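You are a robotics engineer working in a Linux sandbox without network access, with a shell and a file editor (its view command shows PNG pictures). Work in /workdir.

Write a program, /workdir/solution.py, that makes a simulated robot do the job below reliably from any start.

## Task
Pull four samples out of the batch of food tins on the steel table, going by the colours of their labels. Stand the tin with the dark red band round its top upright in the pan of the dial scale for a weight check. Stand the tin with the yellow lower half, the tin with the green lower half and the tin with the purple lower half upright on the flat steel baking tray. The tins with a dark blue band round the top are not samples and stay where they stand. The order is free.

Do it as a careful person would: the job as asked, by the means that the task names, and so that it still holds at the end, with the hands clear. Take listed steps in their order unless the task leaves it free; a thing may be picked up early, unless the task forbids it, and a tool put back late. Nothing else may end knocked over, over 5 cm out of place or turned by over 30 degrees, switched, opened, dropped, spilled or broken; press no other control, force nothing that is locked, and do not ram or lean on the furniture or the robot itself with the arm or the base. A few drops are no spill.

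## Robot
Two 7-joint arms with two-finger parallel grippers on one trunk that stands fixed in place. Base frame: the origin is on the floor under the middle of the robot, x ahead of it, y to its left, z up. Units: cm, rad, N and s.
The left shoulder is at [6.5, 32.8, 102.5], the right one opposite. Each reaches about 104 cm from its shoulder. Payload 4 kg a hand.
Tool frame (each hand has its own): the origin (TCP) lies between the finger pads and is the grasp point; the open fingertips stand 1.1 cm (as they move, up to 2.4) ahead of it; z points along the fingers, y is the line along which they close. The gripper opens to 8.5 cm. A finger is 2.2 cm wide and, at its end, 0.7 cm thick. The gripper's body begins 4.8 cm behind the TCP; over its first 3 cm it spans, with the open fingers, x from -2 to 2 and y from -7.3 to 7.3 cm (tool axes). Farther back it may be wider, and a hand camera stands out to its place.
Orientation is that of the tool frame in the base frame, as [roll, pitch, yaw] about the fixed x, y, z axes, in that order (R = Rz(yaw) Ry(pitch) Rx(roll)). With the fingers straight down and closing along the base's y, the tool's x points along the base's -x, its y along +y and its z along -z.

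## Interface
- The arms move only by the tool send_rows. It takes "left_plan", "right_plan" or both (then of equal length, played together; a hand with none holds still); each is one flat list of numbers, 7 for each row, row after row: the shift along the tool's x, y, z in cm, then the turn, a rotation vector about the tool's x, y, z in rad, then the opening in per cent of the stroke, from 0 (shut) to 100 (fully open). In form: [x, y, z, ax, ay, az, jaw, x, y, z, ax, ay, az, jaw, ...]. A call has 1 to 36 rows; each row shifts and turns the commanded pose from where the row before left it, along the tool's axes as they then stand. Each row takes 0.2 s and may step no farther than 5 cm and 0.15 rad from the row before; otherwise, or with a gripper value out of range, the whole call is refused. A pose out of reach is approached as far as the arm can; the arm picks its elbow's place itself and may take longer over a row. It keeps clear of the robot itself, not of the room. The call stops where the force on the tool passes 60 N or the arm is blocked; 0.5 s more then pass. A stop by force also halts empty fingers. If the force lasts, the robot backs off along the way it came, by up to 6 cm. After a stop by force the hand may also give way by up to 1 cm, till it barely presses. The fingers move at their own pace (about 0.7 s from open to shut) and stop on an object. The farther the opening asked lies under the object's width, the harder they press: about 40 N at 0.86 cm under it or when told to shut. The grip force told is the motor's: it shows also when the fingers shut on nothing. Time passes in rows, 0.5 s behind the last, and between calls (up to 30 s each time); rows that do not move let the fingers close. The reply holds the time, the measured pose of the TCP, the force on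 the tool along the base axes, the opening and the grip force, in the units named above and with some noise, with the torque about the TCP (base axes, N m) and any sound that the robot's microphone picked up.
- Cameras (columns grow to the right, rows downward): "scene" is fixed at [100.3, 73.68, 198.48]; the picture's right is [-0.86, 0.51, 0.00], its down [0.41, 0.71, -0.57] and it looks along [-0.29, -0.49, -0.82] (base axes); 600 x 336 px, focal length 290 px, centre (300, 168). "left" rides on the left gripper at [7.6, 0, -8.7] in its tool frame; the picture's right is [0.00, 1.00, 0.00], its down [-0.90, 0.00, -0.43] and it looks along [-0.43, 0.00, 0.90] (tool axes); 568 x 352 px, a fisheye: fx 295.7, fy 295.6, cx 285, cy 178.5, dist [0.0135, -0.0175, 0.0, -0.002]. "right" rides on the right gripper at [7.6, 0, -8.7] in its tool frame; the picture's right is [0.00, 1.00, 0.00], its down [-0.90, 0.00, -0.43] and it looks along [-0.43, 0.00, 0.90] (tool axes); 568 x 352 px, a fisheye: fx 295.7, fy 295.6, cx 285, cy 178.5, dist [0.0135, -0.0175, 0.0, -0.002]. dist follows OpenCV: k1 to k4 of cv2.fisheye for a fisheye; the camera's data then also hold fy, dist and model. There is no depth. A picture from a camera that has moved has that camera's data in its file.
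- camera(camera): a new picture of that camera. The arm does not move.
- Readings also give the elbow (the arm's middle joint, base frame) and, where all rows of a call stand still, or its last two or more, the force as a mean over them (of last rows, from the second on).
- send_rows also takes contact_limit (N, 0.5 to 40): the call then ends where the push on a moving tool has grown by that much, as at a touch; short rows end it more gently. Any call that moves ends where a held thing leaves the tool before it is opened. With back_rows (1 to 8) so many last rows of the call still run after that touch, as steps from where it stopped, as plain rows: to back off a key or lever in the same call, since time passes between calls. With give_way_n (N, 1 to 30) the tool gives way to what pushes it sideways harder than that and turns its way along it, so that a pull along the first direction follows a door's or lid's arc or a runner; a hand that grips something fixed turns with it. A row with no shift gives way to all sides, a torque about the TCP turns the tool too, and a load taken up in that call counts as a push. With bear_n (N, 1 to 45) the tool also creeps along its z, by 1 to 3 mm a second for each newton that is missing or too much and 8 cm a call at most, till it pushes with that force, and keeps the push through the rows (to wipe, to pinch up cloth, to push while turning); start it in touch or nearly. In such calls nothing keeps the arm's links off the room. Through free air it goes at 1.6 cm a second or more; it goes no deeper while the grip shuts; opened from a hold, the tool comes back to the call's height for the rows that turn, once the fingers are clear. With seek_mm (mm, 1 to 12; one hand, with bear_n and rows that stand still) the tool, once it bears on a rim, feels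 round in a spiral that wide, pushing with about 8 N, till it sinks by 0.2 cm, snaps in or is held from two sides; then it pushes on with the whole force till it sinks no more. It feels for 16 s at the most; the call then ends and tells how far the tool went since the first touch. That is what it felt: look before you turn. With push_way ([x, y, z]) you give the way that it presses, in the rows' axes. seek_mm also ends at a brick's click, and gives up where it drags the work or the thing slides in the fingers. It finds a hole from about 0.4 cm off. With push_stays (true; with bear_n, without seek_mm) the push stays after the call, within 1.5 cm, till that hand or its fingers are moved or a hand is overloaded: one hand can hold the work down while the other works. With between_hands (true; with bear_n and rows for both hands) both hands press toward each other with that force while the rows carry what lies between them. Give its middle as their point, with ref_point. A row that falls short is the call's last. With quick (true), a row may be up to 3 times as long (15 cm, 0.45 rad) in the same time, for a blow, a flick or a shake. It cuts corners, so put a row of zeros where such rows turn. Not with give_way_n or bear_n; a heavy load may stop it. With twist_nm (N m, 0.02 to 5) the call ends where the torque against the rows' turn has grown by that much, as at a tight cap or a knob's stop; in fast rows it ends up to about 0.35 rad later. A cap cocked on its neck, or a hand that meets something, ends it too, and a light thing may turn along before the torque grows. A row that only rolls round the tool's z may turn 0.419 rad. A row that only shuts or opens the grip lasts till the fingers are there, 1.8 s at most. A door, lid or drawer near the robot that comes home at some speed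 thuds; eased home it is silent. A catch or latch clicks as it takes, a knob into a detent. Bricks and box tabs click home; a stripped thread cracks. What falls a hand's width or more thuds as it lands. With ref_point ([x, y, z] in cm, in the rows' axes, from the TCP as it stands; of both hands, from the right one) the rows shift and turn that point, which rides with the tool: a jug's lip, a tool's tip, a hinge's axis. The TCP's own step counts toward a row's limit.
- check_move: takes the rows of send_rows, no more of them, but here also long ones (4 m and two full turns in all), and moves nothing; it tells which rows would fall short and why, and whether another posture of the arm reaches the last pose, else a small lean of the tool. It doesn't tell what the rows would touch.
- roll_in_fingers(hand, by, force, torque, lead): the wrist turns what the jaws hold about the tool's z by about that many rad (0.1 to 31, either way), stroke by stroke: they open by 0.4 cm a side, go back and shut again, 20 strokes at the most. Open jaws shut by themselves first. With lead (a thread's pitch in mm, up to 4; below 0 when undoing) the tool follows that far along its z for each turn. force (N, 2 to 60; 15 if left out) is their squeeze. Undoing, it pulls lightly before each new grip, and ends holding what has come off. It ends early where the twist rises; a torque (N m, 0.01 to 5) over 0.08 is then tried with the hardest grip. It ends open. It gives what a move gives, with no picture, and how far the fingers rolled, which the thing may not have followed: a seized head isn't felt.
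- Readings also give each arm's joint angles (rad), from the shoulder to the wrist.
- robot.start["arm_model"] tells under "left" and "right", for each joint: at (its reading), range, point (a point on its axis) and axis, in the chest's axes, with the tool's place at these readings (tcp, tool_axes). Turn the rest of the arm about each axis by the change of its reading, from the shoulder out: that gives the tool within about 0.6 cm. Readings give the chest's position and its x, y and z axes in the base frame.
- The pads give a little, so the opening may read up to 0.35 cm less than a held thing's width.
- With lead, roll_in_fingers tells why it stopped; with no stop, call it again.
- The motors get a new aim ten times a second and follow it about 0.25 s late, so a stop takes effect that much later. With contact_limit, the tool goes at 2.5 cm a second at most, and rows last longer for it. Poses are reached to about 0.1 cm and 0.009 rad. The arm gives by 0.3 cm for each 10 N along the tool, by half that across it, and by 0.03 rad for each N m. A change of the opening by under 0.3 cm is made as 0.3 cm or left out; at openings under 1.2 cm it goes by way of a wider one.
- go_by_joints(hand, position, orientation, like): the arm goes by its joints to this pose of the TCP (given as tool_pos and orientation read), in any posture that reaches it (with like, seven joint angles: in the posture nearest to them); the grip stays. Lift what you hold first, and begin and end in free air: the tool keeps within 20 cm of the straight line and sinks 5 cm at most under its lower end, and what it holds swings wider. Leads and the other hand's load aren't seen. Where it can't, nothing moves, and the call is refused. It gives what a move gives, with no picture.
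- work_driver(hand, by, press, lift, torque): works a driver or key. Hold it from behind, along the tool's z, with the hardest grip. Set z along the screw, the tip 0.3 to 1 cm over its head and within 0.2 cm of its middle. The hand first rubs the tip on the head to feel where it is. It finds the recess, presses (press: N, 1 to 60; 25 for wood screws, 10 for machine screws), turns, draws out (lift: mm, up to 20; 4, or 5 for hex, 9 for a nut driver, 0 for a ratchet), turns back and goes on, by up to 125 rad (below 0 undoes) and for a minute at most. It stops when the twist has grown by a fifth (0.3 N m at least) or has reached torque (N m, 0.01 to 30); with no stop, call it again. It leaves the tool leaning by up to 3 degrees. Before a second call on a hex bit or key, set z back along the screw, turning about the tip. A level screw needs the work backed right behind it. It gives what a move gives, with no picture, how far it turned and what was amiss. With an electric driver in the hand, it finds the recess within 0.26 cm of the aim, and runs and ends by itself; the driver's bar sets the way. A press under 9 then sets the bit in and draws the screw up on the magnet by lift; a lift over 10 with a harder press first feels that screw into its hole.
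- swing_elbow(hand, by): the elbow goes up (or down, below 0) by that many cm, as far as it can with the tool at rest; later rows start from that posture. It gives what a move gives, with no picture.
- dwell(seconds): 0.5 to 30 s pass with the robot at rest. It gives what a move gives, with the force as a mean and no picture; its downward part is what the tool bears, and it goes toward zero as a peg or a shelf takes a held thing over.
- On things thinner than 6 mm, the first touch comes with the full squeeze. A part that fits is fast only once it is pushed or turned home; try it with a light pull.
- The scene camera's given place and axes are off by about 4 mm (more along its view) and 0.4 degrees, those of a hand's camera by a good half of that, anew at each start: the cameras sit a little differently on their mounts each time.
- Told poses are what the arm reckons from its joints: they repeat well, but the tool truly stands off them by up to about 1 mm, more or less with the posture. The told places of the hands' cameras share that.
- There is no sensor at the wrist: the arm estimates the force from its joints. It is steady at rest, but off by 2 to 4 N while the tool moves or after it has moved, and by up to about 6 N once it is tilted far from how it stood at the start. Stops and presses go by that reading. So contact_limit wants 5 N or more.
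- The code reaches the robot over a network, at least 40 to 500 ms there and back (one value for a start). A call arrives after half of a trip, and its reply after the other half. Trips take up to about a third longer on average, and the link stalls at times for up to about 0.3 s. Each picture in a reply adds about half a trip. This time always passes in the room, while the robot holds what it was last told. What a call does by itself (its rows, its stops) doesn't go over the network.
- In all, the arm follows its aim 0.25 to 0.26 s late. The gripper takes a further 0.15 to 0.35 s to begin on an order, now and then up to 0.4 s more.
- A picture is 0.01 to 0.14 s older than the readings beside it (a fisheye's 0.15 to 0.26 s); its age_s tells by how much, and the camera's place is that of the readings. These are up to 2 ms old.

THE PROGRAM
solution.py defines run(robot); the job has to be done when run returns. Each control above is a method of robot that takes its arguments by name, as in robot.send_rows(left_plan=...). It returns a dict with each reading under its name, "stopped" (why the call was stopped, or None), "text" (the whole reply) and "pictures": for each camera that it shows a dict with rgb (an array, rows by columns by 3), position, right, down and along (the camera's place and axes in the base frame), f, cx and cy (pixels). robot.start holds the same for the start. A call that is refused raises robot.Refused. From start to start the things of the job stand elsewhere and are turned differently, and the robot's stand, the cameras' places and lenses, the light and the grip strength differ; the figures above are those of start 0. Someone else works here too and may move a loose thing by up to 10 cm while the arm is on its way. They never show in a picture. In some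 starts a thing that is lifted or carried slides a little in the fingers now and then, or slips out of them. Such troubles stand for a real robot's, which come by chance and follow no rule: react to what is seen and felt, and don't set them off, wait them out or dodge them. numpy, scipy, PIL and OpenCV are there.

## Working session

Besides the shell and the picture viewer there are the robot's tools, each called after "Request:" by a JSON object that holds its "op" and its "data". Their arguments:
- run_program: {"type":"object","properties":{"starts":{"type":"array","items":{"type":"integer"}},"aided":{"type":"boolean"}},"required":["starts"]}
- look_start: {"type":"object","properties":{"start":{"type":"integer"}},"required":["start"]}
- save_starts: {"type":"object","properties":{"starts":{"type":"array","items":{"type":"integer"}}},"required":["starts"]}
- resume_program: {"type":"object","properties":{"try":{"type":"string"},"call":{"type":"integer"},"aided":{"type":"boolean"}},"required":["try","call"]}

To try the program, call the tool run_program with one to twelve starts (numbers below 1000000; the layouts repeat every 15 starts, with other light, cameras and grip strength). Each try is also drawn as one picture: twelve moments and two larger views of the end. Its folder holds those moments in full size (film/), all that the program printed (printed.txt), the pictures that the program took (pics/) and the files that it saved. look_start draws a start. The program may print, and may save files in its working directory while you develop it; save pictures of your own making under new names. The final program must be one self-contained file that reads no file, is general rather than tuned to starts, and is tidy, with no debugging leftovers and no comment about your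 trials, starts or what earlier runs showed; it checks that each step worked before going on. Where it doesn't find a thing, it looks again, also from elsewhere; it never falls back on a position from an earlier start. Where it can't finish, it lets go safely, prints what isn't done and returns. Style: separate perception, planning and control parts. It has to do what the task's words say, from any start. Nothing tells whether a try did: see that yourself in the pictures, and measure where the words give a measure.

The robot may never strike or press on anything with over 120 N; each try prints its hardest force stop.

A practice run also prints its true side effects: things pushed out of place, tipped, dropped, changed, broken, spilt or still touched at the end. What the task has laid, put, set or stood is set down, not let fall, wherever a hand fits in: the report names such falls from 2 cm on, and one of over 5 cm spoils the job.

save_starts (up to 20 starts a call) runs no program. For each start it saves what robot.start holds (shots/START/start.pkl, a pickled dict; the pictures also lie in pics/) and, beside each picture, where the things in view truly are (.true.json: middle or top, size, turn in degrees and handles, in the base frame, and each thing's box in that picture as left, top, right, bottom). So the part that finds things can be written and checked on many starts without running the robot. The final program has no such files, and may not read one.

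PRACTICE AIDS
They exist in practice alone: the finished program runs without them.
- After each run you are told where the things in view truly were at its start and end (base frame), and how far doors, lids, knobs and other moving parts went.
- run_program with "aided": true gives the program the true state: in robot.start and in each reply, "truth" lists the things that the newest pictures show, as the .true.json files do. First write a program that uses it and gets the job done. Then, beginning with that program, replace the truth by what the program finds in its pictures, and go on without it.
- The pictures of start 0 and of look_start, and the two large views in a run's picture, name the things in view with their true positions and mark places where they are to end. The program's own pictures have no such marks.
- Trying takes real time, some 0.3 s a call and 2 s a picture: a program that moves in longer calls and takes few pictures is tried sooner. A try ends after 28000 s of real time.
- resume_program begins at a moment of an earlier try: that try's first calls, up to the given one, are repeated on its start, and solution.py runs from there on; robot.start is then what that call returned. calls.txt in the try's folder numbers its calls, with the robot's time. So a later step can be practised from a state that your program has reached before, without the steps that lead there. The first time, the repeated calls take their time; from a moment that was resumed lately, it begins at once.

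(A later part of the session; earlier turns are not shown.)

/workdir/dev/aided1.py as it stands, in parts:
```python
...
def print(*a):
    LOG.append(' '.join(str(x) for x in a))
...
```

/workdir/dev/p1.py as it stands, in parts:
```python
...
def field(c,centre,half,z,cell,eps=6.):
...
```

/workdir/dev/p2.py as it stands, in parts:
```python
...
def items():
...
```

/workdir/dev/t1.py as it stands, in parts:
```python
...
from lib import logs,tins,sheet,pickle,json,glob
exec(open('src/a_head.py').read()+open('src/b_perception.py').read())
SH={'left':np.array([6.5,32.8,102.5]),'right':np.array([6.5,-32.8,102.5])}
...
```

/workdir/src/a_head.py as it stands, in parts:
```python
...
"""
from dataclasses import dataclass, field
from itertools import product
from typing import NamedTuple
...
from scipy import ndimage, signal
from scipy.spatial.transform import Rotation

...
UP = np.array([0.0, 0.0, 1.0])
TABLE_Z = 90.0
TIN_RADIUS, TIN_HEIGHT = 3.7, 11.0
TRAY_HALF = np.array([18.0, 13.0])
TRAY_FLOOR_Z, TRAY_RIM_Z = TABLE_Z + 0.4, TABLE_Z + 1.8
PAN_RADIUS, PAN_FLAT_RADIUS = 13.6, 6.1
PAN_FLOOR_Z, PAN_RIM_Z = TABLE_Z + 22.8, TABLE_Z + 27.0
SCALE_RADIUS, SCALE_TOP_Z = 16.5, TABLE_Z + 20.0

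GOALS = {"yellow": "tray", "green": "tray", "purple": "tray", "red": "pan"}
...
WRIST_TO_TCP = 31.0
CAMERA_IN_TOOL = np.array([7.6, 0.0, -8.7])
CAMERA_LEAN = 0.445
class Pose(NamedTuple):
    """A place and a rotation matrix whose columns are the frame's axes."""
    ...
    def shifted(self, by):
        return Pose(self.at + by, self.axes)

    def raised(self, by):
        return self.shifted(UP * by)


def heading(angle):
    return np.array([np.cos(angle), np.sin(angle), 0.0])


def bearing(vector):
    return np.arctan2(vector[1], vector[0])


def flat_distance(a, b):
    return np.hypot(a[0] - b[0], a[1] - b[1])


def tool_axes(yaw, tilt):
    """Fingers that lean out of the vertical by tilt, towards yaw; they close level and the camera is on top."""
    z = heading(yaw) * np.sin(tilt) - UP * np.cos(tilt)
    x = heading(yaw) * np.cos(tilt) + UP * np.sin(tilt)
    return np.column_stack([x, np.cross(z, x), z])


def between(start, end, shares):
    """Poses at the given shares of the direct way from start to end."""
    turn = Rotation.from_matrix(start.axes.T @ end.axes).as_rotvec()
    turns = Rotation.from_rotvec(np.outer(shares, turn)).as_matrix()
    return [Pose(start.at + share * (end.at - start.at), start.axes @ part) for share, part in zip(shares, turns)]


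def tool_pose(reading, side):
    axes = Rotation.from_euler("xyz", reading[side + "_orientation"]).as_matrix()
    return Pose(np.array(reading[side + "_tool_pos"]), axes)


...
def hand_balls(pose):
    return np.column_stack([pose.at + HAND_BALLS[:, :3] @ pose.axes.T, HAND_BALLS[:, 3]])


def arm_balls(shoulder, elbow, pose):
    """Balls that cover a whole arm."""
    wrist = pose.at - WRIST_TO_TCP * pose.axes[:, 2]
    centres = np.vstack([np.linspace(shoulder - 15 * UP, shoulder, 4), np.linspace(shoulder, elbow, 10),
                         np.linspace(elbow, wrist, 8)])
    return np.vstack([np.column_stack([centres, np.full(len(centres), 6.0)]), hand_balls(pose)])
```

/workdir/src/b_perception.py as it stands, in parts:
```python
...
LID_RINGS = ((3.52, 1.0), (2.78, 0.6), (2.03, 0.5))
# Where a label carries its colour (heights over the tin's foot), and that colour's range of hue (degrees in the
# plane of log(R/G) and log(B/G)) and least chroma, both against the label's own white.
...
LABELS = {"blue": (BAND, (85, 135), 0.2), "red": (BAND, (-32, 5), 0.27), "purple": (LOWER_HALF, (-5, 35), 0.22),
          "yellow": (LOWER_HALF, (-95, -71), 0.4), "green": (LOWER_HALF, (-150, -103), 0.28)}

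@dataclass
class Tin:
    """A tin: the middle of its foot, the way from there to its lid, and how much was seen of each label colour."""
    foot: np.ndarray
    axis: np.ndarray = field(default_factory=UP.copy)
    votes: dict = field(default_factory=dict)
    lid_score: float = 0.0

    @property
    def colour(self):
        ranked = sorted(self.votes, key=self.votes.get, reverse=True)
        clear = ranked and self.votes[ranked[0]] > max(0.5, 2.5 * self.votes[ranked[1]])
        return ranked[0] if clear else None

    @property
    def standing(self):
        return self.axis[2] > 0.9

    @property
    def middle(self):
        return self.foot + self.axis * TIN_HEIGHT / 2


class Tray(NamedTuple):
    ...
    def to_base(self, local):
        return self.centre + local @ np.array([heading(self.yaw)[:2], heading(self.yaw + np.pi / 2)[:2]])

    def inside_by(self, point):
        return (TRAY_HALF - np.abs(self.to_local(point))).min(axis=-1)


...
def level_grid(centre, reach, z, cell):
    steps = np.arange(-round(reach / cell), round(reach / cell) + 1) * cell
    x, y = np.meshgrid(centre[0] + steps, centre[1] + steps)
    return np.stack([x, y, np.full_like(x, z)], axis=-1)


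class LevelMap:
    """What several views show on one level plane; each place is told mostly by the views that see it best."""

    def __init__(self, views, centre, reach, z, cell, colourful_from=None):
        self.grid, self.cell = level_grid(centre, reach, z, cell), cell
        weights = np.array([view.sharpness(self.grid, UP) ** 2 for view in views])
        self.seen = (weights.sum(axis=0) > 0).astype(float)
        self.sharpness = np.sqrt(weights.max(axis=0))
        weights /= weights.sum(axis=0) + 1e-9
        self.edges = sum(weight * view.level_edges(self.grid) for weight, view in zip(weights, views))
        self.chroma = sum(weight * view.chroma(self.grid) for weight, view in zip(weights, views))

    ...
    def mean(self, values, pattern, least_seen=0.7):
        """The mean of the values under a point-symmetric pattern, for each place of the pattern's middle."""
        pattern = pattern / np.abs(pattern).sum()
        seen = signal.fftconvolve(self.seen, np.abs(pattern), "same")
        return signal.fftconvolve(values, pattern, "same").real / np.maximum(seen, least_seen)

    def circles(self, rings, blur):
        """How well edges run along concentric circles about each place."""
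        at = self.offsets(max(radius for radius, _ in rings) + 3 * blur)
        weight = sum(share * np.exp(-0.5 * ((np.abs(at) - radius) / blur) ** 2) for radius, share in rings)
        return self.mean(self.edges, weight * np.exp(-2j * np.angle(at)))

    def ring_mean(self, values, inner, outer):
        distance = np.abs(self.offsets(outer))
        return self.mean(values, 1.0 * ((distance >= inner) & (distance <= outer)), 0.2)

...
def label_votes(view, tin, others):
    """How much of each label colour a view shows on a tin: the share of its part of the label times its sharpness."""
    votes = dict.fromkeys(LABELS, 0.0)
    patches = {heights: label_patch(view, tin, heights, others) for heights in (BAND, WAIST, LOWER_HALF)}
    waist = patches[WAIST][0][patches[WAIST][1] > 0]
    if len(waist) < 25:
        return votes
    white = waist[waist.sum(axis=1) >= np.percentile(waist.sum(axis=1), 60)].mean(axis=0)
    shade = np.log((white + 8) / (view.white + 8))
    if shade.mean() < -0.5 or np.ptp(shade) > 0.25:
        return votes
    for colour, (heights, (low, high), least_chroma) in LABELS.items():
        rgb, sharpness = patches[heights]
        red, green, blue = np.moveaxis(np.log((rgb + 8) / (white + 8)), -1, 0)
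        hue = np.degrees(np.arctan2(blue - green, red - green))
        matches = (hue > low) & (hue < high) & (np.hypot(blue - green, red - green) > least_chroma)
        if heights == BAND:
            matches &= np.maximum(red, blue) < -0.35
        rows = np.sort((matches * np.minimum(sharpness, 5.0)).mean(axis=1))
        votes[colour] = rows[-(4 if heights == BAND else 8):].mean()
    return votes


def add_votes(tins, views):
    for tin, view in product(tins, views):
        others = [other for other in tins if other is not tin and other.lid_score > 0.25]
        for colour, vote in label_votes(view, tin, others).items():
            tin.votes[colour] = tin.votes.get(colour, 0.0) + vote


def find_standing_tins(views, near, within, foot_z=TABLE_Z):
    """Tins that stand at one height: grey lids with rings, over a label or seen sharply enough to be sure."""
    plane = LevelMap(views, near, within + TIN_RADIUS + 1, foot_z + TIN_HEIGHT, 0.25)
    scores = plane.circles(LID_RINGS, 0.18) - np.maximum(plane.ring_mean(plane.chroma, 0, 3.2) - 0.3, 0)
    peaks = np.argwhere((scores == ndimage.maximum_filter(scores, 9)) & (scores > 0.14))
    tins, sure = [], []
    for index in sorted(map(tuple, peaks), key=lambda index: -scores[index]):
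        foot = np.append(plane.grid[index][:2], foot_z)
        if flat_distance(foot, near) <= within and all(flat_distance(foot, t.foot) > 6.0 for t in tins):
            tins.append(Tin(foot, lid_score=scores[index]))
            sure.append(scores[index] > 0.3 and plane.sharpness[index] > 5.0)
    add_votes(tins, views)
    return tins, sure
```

```bash
cd /workdir; python - <<'E'
import re
s=open('src/a_head.py').read()
s=s.replace("from itertools import product","from itertools import combinations, islice, product")
s=s.replace("from scipy.spatial.transform import Rotation","from scipy.spatial import ConvexHull\nfrom scipy.spatial.transform import Rotation")
s=s.replace("SCALE_RADIUS, SCALE_TOP_Z = 16.5, TABLE_Z + 20.0","SCALE_RADIUS, SCALE_PLATE_RADIUS, SCALE_PLATE_Z = 14.5, 16.5, TABLE_Z + 3.0")
s=s.replace('''        return self.shifted(UP * by)
''','''        return self.shifted(UP * by)

    def at_least(self, z):
        return self.raised(max(0.0, z - self.at[2]))

    @property
    def wrist(self):
        return self.at - WRIST_TO_TCP * self.axes[:, 2]
''')
s=s.replace('''    wrist = pose.at - WRIST_TO_TCP * pose.axes[:, 2]
''','').replace("np.linspace(elbow, wrist, 8)","np.linspace(elbow, pose.wrist, 8)")
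s=s.replace('''def tool_pose(reading''','''def turn_between(start, end):
    return Rotation.from_matrix(start.axes.T @ end.axes).as_rotvec()


def between(start, end, shares):
    """Poses at the given shares of the direct way from start to end."""
    turns = Rotation.from_rotvec(np.outer(shares, turn_between(start, end))).as_matrix()
    return [Pose(start.at + share * (end.at - start.at), start.axes @ turn) for share, turn in zip(shares, turns)]


def step_count(start, end, shift, turn):
    """How many steps of at most this shift and turn lead from start to end."""
    return int(np.ceil(max(np.linalg.norm(end.at - start.at) / shift, np.linalg.norm(turn_between(start, end)) / turn,
                           1e-6)))


def tool_pose(reading''')
i=s.index('def between('); j=s.index('def turn_between(')
s=s[:i]+s[j:]
open('src/a_head.py','w').write(s)

s=open('src/b_perception.py').read()
s=s.replace(", colourful_from=None","")
i=s.index('def find_standing_tins')
s=s[:i]+'''def find_lids(views, near, within, foot_z):
    """Possible tins that stand at one height: grey discs with a lid's rings, wherever the views are sharp enough."""
    plane = LevelMap(views, near, within + TIN_RADIUS + 1, foot_z + TIN_HEIGHT, 0.25)
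    scores = plane.circles(LID_RINGS, 0.18) - np.maximum(plane.ring_mean(plane.chroma, 0, 3.2) - 0.3, 0)
    peaks = np.argwhere((scores == ndimage.maximum_filter(scores, 9)) & (scores > 0.16) & (plane.sharpness > 3.5))
    tins = []
    for index in sorted(map(tuple, peaks), key=lambda index: -scores[index]):
        foot = np.append(plane.grid[index][:2], foot_z)
        if flat_distance(foot, near) <= within and all(flat_distance(foot, tin.foot) > 6.5 for tin in tins):
            tins.append(Tin(foot, lid_score=scores[index]))
    return tins


@dataclass
class Scene:
    """What is known of the table: the middle of the batch, the tins, the tray and the middle of the pan."""
    focus: np.ndarray
    tins: list = field(default_factory=list)
    tray: Tray = None
    pan: np.ndarray = None

    def sample_tin(self, colour):
        tins = [tin for tin in self.tins if tin.colour == colour]
        return max(tins, key=lambda tin: tin.votes[colour] * tin.lid_score, default=None)

    def place_of(self, tin):
        if tin.foot[2] > PAN_FLOOR_Z - 1:
            return "pan"
        return "tray" if self.tray and self.tray.inside_by(tin.foot) > TIN_RADIUS else "table"


def find_again(find, views, known, focus, reach, least_score):
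    """Searches near a thing's known place first, then all round the focus; None if it isn't seen."""
    for near, within in ([] if known is None else [(known, 12.0)]) + [(focus, reach)]:
        found, score = find(views, near, within)
        if score > least_score:
            return found
    return None


def read_scene(overview, close_views, before):
    """The scene in these views. A tin that stands where one stood before keeps what was seen of its label."""
    views = [overview] + close_views
    scene = Scene(before.focus)
    scene.tray = find_again(find_tray, views, before.tray and before.tray.centre, before.focus, 70.0, TRAY_SCORE)
    scene.pan = find_again(find_pan, views, before.pan, before.focus, 55.0, PAN_SCORE)
    tins = find_lids(close_views, before.focus, 65.0, TABLE_Z) if close_views else []
    if close_views and scene.pan is not None:
        tins = [tin for tin in tins if flat_distance(tin.foot, scene.pan) > PAN_RADIUS]
        tins += find_lids(close_views, scene.pan, PAN_FLAT_RADIUS, PAN_FLOOR_Z)
    for old in before.tins:
        same = [tin for tin in tins if np.linalg.norm(tin.foot - old.foot) < 2.0]
        if same and old.colour and old.standing:
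            same[0].votes[old.colour] = 1.0
        elif old.colour == "blue" and all(flat_distance(tin.foot, old.foot) > 6.5 for tin in tins):
            tins.append(Tin(old.foot, votes={"blue": 1.0}, lid_score=old.lid_score))
    add_votes(tins, close_views)
    scene.tins = [tin for tin in tins if tin.colour or tin.lid_score > LID_SCORE]
    batch = [tin.foot[:2] for tin in scene.tins if tin.colour and scene.place_of(tin) == "table"]
    if batch:
        scene.focus = (np.min(batch, axis=0) + np.max(batch, axis=0)) / 2
    return scene


def aim_of(picture):
    """The place among the tins' heights that a camera points at."""
    position, along = np.asarray(picture["position"]), np.asarray(picture["along"])
    return (position + along * (TABLE_Z + TIN_HEIGHT / 2 - position[2]) / along[2])[:2]
'''
s=s.replace('''        ranked = sorted(self.votes, key=self.votes.get, reverse=True)
        clear = ranked and self.votes[ranked[0]] > max(0.5, 2.5 * self.votes[ranked[1]])
        return ranked[0] if clear else None
''','''        first, second = sorted(LABELS, key=lambda colour: -self.votes[colour])[:2]
        return first if self.votes[first] > max(0.8, 2.5 * self.votes[second]) else None
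''').replace("votes: dict = field(default_factory=dict)","votes: Counter = field(default_factory=Counter)").replace('votes={"blue": 1.0}','votes=Counter(blue=1.0)')
s=s.replace('''        for colour, vote in label_votes(view, tin, others).items():
            tin.votes[colour] = tin.votes.get(colour, 0.0) + vote
''','''        tin.votes.update(label_votes(view, tin, others))
''').replace("votes = dict.fromkeys(LABELS, 0.0)","votes = {}").replace("@dataclass\nclass Tin","@dataclass(eq=False)\nclass Tin")
s=s.replace('''# Where a label carries''','''# The least scores at which a lid, the tray and the pan count as seen.
LID_SCORE, TRAY_SCORE, PAN_SCORE = 0.27, 0.35, 0.2
# Where a label carries''')
open('src/b_perception.py','w').write(s)
s=open('src/a_head.py').read().replace("from dataclasses","from collections import Counter\nfrom dataclasses"); open('src/a_head.py','w').write(s)
E
cat > src/c_planning.py <<'E'
# ======================================================================================================================
# Planning
# ======================================================================================================================

GRIP_HEIGHT, LYING_GRIP_HEIGHT = TIN_HEIGHT - 2.7, TIN_HEIGHT / 2 + 1.0
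HOVER = 7.5
# Heights of the TCP at which even a tin that has slid down to the fingertips clears the tray, other tins and the pan.
LOW, OVER_TINS, OVER_PAN = (top + TIN_HEIGHT + 2.3 for top in (TRAY_RIM_Z, TABLE_Z + TIN_HEIGHT, PAN_RIM_Z))
# Distances from the shoulder to the wrist that an arm can work at.
NEAREST, FARTHEST = 30.0, 71.5
TRAY_MARGIN, TRAY_SPACING = 7.5, 11.9


class Transfer(NamedTuple):
    """A way to move one tin: the pose that grips it and the poses from there to the one that sets it down."""
    cost: float
    side: str
    tin: Tin
    grip: Pose
    carry: list
    hold: "Hold"


class Hold(NamedTuple):
    """How a hand holds a tin: the TCP's height over the foot and the fingers' tilt, once the tin is upright."""
    height: float
    tilt: float


class Space:
    """What a hand keeps clear of: a floor and upright posts on it. The room beyond the job's things isn't mapped,
    so the wrist also stays between them and the robot."""

    def __init__(self, scene, shoulders, without=None, travelling=False):
        self.floor = TABLE_Z + (TIN_HEIGHT if travelling else 0.0)
        posts = [(1e3, 1e3, 0.0, 0.0)]
        for tin in scene.tins:
            if tin is not without and tin.standing:
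                posts.append((*tin.foot[:2], TIN_RADIUS, tin.foot[2] + TIN_HEIGHT))
            elif tin is not without:
                posts += [(*(tin.middle + shift * tin.axis)[:2], TIN_RADIUS + 0.8, tin.middle[2] + TIN_RADIUS)
                          for shift in (-3.0, 0.0, 3.0)]
        things = [scene.focus] + [tin.foot[:2] for tin in scene.tins]
        if scene.pan is not None:
            posts += [(*scene.pan, SCALE_RADIUS, PAN_RIM_Z), (*scene.pan, SCALE_PLATE_RADIUS, SCALE_PLATE_Z)]
            posts += [(*scene.pan, PAN_FLAT_RADIUS, PAN_FLOOR_Z + TIN_HEIGHT)] if travelling else []
            things.append(scene.pan)
        if scene.tray:
            things += list(scene.tray.to_base((TRAY_HALF - 5.0) * np.array(list(product((-1, 1), repeat=2)))))
        self.posts, self.things = np.array(posts), np.array(things)
        self.room = ConvexHull(np.vstack([self.things, [shoulder[:2] for shoulder in shoulders]]), qhull_options="QJ")

    def _side_and_over(self, points):
        side = np.linalg.norm(points[..., None, :2] - self.posts[:, :2], axis=-1) - self.posts[:, 2]
        return side, points[..., None, 2] - self.posts[:, 3]

    def hand_gap(self, poses):
        """The least distance of the hand from anything, over these poses."""
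        balls = np.vstack([hand_balls(pose) for pose in poses])
        side, over = self._side_and_over(balls[:, :3])
        gaps = np.where((side > 0) & (over > 0), np.hypot(side, over), np.maximum(side, over)).min(axis=1)
        return (np.minimum(gaps, balls[:, 2] - self.floor) - balls[:, 3]).min()

    def tin_gaps(self, feet):
        """The distance of upright tins with these feet from each post that they don't pass over."""
        side, over = self._side_and_over(feet)
        return np.where(over > 0, np.inf, side - TIN_RADIUS)

    def strays_by(self, pose):
        return (self.room.equations @ np.append(pose.wrist[:2], 1.0)).max()

    def table_places(self):
        """A grid of places that lie between the job's things, and so over the table."""
        edges = ConvexHull(self.things, qhull_options="QJ").equations
        places = level_grid(self.things.mean(axis=0), 60.0, 1.0, 2.5).reshape(-1, 3)
        return places[(places @ edges.T).max(axis=1) < 0][:, :2]


def trace(path):
    """Poses along a path, close enough together to check it by."""
    return [pose for start, end in zip(path, path[1:])
            for pose in between(start, end, np.linspace(0, 1, step_count(start, end, 2.5, 0.15) + 1))]


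def stretch(shoulder, pose):
    return np.linalg.norm(pose.wrist - shoulder)


def home_pose(shoulder):
    return Pose(np.array([shoulder[0] + 31.0, shoulder[1], TABLE_Z + 39.0]), tool_axes(0.0, 0.5))


def free_ways(start, goal, space):
    """Clear paths for an empty hand, the plainest first. Straight up from a pose is always clear."""
    ends = [(start, goal)]
    for z in (LOW + 6.0, OVER_TINS + 7.0, OVER_PAN):
        ends += [(start.at_least(z), goal), (start, goal.at_least(z)), (start.at_least(z), goal.at_least(z))]
    for first, last in ends:
        if space.hand_gap(trace([first, last])) > 2.0:
            yield [first, last, goal]


def view_poses(shoulder, target, slant, swing, space):
    """Poses from which a hand's camera looks at the target, those nearest to the wanted slant and swing first."""
    found = []
    for turn, lean, distance in product(np.radians(range(-60, 61, 20)), np.radians(range(5, 56, 10)), (30, 37, 45, 53)):
        yaw = bearing(target - shoulder) + turn
        axes = tool_axes(yaw, lean + CAMERA_LEAN - 0.14)
        pose = Pose(target - distance * tool_axes(yaw, lean)[:, 2] - axes @ CAMERA_IN_TOOL, axes)
        in_reach = 36 < stretch(shoulder, pose) < 69 and (pose.wrist - shoulder) @ heading(yaw - turn) > 8
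        if in_reach and pose.at[2] > PAN_RIM_Z + 4 and space.strays_by(pose) < 6 and space.hand_gap([pose]) > 4:
            found.append((0.7 * abs(turn - swing) + 2 * abs(lean - slant) + abs(distance - 45) / 30, pose))
    return [pose for _, pose in sorted(found, key=lambda option: option[0])]


def check_pose(grip):
    """The pose over a grip from which the camera sees the whole lid."""
    return grip.shifted(HOVER * UP - 4.0 * grip.axes[:, 2] * (1, 1, 0) * (1 + grip.axes[2, 2]) * 2)


def stance_cost(shoulder, pose, top, space):
    """How awkward it is to work in this pose and straight above it up to a height; infinite if it can't be done."""
    low, high = sorted(stretch(shoulder, each) for each in (pose, pose.raised(HOVER).at_least(top)))
    if low < NEAREST or high > FARTHEST or space.strays_by(pose) > 10:
        return np.inf
    gap = space.hand_gap([pose])
    if gap < 0.3:
        return np.inf
    return 0.5 * max(0, 2.5 - gap) ** 2 + 0.03 * max(0, high - 66) ** 2 + 0.02 * max(0, 38 - low) ** 2


def stances(shoulder, point, tilt, top, space):
    """The best few ways to turn a hand of this tilt about the vertical through a point: cost, yaw and pose."""
    found = []
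    for turn in np.radians(range(-75, 76, 15)):
        yaw = bearing(point - shoulder) + turn
        pose = Pose(point, tool_axes(yaw, tilt))
        found.append((stance_cost(shoulder, pose, top, space) + 0.5 * turn ** 2, yaw, pose))
    return sorted((stance for stance in found if stance[0] < np.inf), key=lambda stance: stance[0])[:3]


def grips(shoulder, tin, space):
    """Ways to grip a tin: cost, pose and hold."""
    if tin.standing:
        for tilt in np.radians(range(20, 81, 5)):
            for cost, _, pose in stances(shoulder, tin.foot + GRIP_HEIGHT * UP, tilt, LOW, space):
                yield cost + 2 * (tilt - 0.5) ** 2, pose, Hold(GRIP_HEIGHT, tilt)
    else:
        for tilt in np.radians((70, 80, 90)):
            pose = Pose(tin.foot + LYING_GRIP_HEIGHT * tin.axis, tool_axes(bearing(tin.axis), tilt - np.pi / 2))
            yield stance_cost(shoulder, pose, LOW, space) + tilt, pose, Hold(LYING_GRIP_HEIGHT, tilt)


def routes(start, goal, space):
    """Ways for a held tin from the TCP's place to over a goal: cost, the first leg's height, the corner, and the
    second leg's height. A tin is rather carried round other tins, low over the table, than over them."""
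    corners = np.vstack([start[:2], space.table_places()])
    lengths = np.linalg.norm(corners - start[:2], axis=1) + np.linalg.norm(corners - goal[:2], axis=1)
    shares = np.linspace(0, 1, 25)[:, None, None]
    in_pan = goal[2] > PAN_FLOOR_Z - 1

    def gaps(begin, end, z):
        places = begin + shares * (end - begin)
        return space.tin_gaps(np.dstack([places, np.full(places.shape[:2], z - TIN_HEIGHT - 2.0)]))

    found = []
    for first, height_cost in ((LOW, 0.0), (OVER_TINS, 4.0), (OVER_PAN, 8.0)):
        if first > start[2] - 1:
            second = OVER_PAN if in_pan else first
            leaving, arriving = gaps(start[:2], corners, first), gaps(corners, goal[:2], second)
            leaving = np.where(leaving >= leaving[0] - 0.01, np.inf, leaving)
            rising = gaps(corners, corners, first) if second > first else np.full_like(leaving, np.inf)
            arriving = np.where((arriving >= arriving[-1] - 0.01), np.inf, arriving)
            gap = np.minimum(np.minimum(leaving, arriving), rising).min(axis=(0, 2))
            costs = np.where(gap > 1.0, 0.03 * lengths + 0.3 * np.maximum(3.5 - gap, 0) ** 2, np.inf)
            costs[1:] += 0.1 + 0.02 * in_pan * np.linalg.norm(corners[1:] - start[:2], axis=1)
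            if costs.min() < np.inf:
                found.append((costs.min() + height_cost, first, corners[costs.argmin()], second))
    return found


def carries(shoulder, start, hold, goal, ways, space):
    """Paths that take a held tin from the start pose, by one of the ways, down to a goal: cost and poses."""
    start_yaw = bearing(np.cross(start.axes[:, 1], UP) * -1)
    start_tilt = np.arctan2(start.axes[2, 0], -start.axes[2, 2])
    for way_cost, first, corner, second in ways:
        for cost, yaw, end in stances(shoulder, goal + hold.height * UP, hold.tilt, second, space):
            turn = (yaw - start_yaw + np.pi) % (2 * np.pi) - np.pi
            share = flat_distance(start.at, corner) / (flat_distance(start.at, corner) + flat_distance(corner, goal) + 1)
            share = share if abs(start_tilt - hold.tilt) < 0.5 else 1.0
            via = Pose(np.append(corner, first), tool_axes(start_yaw + share * turn, start_tilt))
            path = [start.at_least(first), via, via.at_least(second), end.at_least(second), end]
            if all(NEAREST < stretch(shoulder, pose) < FARTHEST for pose in path):
                yield way_cost + cost + 0.1 * turn ** 2, path


def carry_is_clear(path, space):
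    return space.hand_gap(trace(path[:-1])) > min(1.5, space.hand_gap([path[0], path[-2]]) - 0.1)


def tray_goals(scene, tin, shoulder):
    """Places on the tray that leave room for the other samples, near the arm; the farthest is filled first."""
    limits = TRAY_HALF - TRAY_MARGIN
    places = scene.tray.to_base(np.array(list(product(np.linspace(-1, 1, 15), (-1, 0, 1)))) * limits)
    others = [other for other in scene.tins if other is not tin]
    free = [place for place in places if all(flat_distance(place, other.middle) > TRAY_SPACING - 0.8 for other in others)]
    there = {other.colour for other in others if scene.place_of(other) == "tray"}
    for count in range(max(1, sum(goal == "tray" and colour not in there for colour, goal in GOALS.items())), 0, -1):
        groups = [group for group in combinations(free, count)
                  if all(flat_distance(*pair) > TRAY_SPACING for pair in combinations(group, 2))]
        if groups:
            best = min(groups, key=lambda group: sum(flat_distance(place, shoulder) ** 4 for place in group))
            return [np.append(place, TRAY_FLOOR_Z) for place in sorted(best, key=lambda p: -flat_distance(p, shoulder))]
    return []


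def goals(scene, tin, shoulder):
    """Where the tin's foot may end, the best first."""
    return [np.append(scene.pan, PAN_FLOOR_Z)] if GOALS[tin.colour] == "pan" else tray_goals(scene, tin, shoulder)


def resting_places(scene, tin, space, shoulders):
    """Roomy places on the table, near both arms, where a tin can be stood in order to grip it anew."""
    feet = np.array([np.append(place, TABLE_Z) for place in space.table_places()
                     if scene.tray.inside_by(place) < -TIN_RADIUS - 2
                     and (not tin.standing or flat_distance(place, tin.foot) > 8)]).reshape(-1, 3)
    room = np.minimum(space.tin_gaps(feet).min(axis=1), 9.0)
    far = np.max([np.linalg.norm(feet - shoulder, axis=1) for shoulder in shoulders], axis=0)
    chosen = []
    for index in np.argsort(0.1 * far - room):
        if room[index] > 3.0 and all(flat_distance(feet[index], other) > 7 for other in chosen):
            chosen.append(feet[index])
    return chosen[:4]


def transfers(scene, tins, shoulders, to_rest=False):
    """Ways to take one of these tins to its goal, or else to a resting place, the best first."""
    found = []
    for tin, (side, shoulder) in product(tins, shoulders.items()):
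        space = Space(scene, shoulders.values(), without=tin)
        places = resting_places(scene, tin, space, shoulders.values()) if to_rest else goals(scene, tin, shoulder)
        options = [option for option in grips(shoulder, tin, space) if option[0] < np.inf]
        for rank, place in enumerate(places if options else []):
            ways = routes(options[0][1].at, place, space)
            found += [(Transfer(grip_cost + cost + rank, side, tin, grip, carry, hold), space)
                      for grip_cost, grip, hold in options
                      for cost, carry in carries(shoulder, grip, hold, place, ways, space)]
    found.sort(key=lambda option: option[0].cost)
    return (transfer for transfer, space in found if carry_is_clear(transfer.carry, space))
E
cat > dev/t2.py <<'E'
import sys,time; sys.path.insert(0,'dev')
from lib import pickle,json,glob
exec(''.join(open(f).read() for f in ('src/a_head.py','src/b_perception.py','src/c_planning.py')))
np.set_printoptions(precision=1,suppress=True,linewidth=200)
SH={'left':np.array([6.5,32.8,102.5]),'right':np.array([6.5,-32.8,102.5])}
COL={'peach':'red','cocon':'blue','sweet':'yellow','garde':'green','black':'purple'}
def layout(i):
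    best=None
    for k in range(i,60,15):
        th=json.load(open(f'shots/{k}/pics/000_scene.true.json'))['things']
        T=[Tin(np.array([*x['centre'][:2],90.]),votes=Counter({COL[x['name'][:5]]:2}),lid_score=.4) for x in th if x['name'].endswith(' tin')]
        pan=[x for x in th if x['name']=='scale pan' and 'top' in x]; tray=[x for x in th if x['name']=='baking tray' and 'top' in x]
        if pan and tray and (best is None or len(T)>len(best.tins)): best=Scene(np.mean([t.foot[:2] for t in T],0),T,Tray(np.array(tray[0]['top'][:2]),np.radians(tray[0]['yaw'])),np.array(pan[0]['top'][:2]))
    return best
def play(sc,verbose=True):
    out=[]
    for r in range(7):
        todo=[t for t in sc.tins if t.colour in GOALS and sc.place_of(t)!=GOALS[t.colour]]
        if not todo: return True,out
        t0=time.time(); tr=next(transfers(sc,todo,SH),None); rest=False
        if tr is None: tr=next(transfers(sc,todo,SH,True),None); rest=True
        if tr is None: out.append('NOPLAN '+str([t.colour for t in todo])); return False,out
        sp=Space(sc,SH.values(),without=tr.tin)
        det=flat_distance(tr.carry[1].at,tr.grip.at)
        out.append('%s%s %s c%.1f t%.0f gap%.1f/%.1f z%.0f via%.0f st%.0f (%.1fs)'%('REST ' if rest else '',tr.tin.colour[:3],tr.side[0],tr.cost,np.degrees(tr.hold.tilt),sp.hand_gap([tr.grip]),sp.hand_gap([tr.carry[-1]]),tr.carry[0].at[2],det,max(stretch(SH[tr.side],p) for p in tr.carry),time.time()-t0))
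        tr.tin.foot=tr.carry[-1].at-tr.hold.height*UP; tr.tin.axis=UP
    return False,out
if __name__=='__main__':
    for i in range(15):
        sc=layout(i); ok,out=play(sc); print(i,len(sc.tins),ok,' | '.join(out))
E
python dev/t2.py
```

```text
0 7 True yel l c1.1 t45 gap6.5/7.1 z105 via0 st65 (1.7s) | red r c1.6 t65 gap3.2/2.6 z105 via0 st66 (0.9s) | gre l c2.2 t35 gap3.4/2.3 z105 via0 st68 (0.7s) | pur l c2.0 t20 gap2.2/4.4 z105 via0 st67 (0.2s)
1 7 True yel l c0.9 t30 gap3.0/7.1 z105 via0 st64 (1.9s) | gre l c1.0 t30 gap6.6/2.3 z105 via0 st61 (1.0s) | pur l c1.3 t30 gap2.7/4.1 z105 via13 st54 (0.4s) | red r c1.3 t55 gap3.6/2.6 z105 via0 st68 (0.2s)
2 7 True yel l c1.1 t25 gap2.6/7.2 z105 via0 st67 (1.7s) | gre l c1.1 t30 gap6.7/3.1 z105 via0 st63 (1.0s) | pur l c2.0 t25 gap1.6/5.2 z105 via8 st61 (0.4s) | red r c1.2 t55 gap3.4/2.6 z105 via0 st67 (0.2s)
3 7 True yel l c0.9 t30 gap3.2/7.1 z105 via0 st65 (2.1s) | gre l c1.3 t30 gap3.7/3.4 z105 via0 st60 (1.0s) | pur l c1.5 t25 gap2.3/3.4 z105 via9 st65 (0.4s) | red r c1.3 t55 gap2.6/2.6 z105 via1 st67 (0.2s)
4 7 True yel l c0.9 t30 gap6.5/7.1 z105 via0 st64 (1.8s) | gre l c1.5 t30 gap2.3/2.3 z105 via0 st61 (0.9s) | pur l c2.0 t20 gap1.9/4.2 z105 via12 st65 (0.4s) | red r c1.5 t55 gap3.0/2.6 z105 via0 st68 (0.2s)
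5 7 True yel l c1.1 t30 gap2.4/7.1 z105 via0 st64 (1.7s) | gre l c1.1 t30 gap5.5/2.3 z105 via0 st61 (1.0s) | pur l c1.3 t30 gap3.3/4.1 z105 via10 st54 (0.4s) | red r c1.3 t55 gap4.0/2.6 z105 via0 st68 (0.2s)
6 7 True yel l c1.0 t30 gap4.1/7.1 z105 via0 st65 (1.9s) | gre l c1.3 t25 gap2.7/2.6 z105 via0 st64 (1.0s) | pur l c1.4 t30 gap2.9/4.7 z105 via8 st55 (0.4s) | red r c1.5 t60 gap3.1/2.6 z105 via0 st67 (0.2s)
7 7 True yel l c1.0 t30 gap6.7/7.1 z105 via0 st64 (1.7s) | pur l c1.4 t30 gap3.3/2.3 z105 via20 st61 (1.0s) | red r c1.3 t55 gap4.3/2.6 z105 via0 st68 (0.4s) | gre l c1.9 t20 gap2.6/4.2 z105 via0 st59 (0.2s)
8 7 True red l c1.3 t40 gap2.4/2.5 z105 via0 st67 (1.5s) | pur l c1.6 t25 gap3.0/7.2 z105 via0 st51 (1.5s) | yel l c1.7 t20 gap6.8/3.1 z105 via0 st49 (0.6s) | gre l c2.3 t20 gap2.8/2.6 z105 via0 st45 (0.1s)
9 7 True yel l c1.7 t35 gap2.0/7.1 z105 via0 st65 (1.4s) | gre l c1.4 t30 gap2.6/3.4 z105 via13 st66 (0.8s) | pur l c1.3 t30 gap2.5/4.3 z105 via12 st62 (0.4s) | red r c1.5 t60 gap2.9/2.6 z105 via0 st67 (0.2s)
10 7 True yel l c1.7 t25 gap1.9/7.2 z105 via0 st67 (1.6s) | gre l c1.3 t30 gap3.0/2.3 z105 via15 st61 (0.9s) | red r c2.3 t65 gap2.5/2.6 z105 via0 st70 (0.4s) | pur l c1.3 t30 gap2.3/4.1 z105 via0 st54 (0.2s)
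11 7 True yel l c0.7 t30 gap4.4/7.1 z105 via0 st65 (1.7s) | gre l c1.5 t30 gap2.6/3.7 z105 via0 st63 (0.9s) | pur l c1.2 t30 gap3.3/4.1 z105 via5 st55 (0.4s) | red r c1.3 t55 gap2.3/2.6 z105 via0 st68 (0.2s)
12 7 True yel l c1.0 t30 gap5.2/7.1 z105 via0 st64 (1.8s) | gre l c1.6 t35 gap2.1/3.3 z105 via26 st60 (1.0s) | pur l c1.5 t30 gap2.8/4.6 z105 via11 st60 (0.5s) | red r c1.3 t55 gap5.1/2.6 z105 via0 st67 (0.2s)
13 7 True yel l c1.0 t30 gap3.2/7.1 z105 via0 st64 (1.7s) | gre l c1.4 t30 gap3.1/2.3 z105 via16 st61 (0.9s) | pur l c1.4 t30 gap2.6/4.1 z105 via15 st54 (0.4s) | red r c1.4 t55 gap5.6/2.6 z105 via0 st68 (0.2s)
14 7 True yel l c0.9 t35 gap6.6/7.1 z105 via0 st65 (1.7s) | gre l c1.1 t30 gap2.3/2.5 z105 via0 st64 (0.8s) | red r c1.6 t60 gap2.7/2.6 z105 via0 st69 (0.4s) | pur l c1.7 t20 gap2.5/4.0 z105 via0 st65 (0.2s)
```

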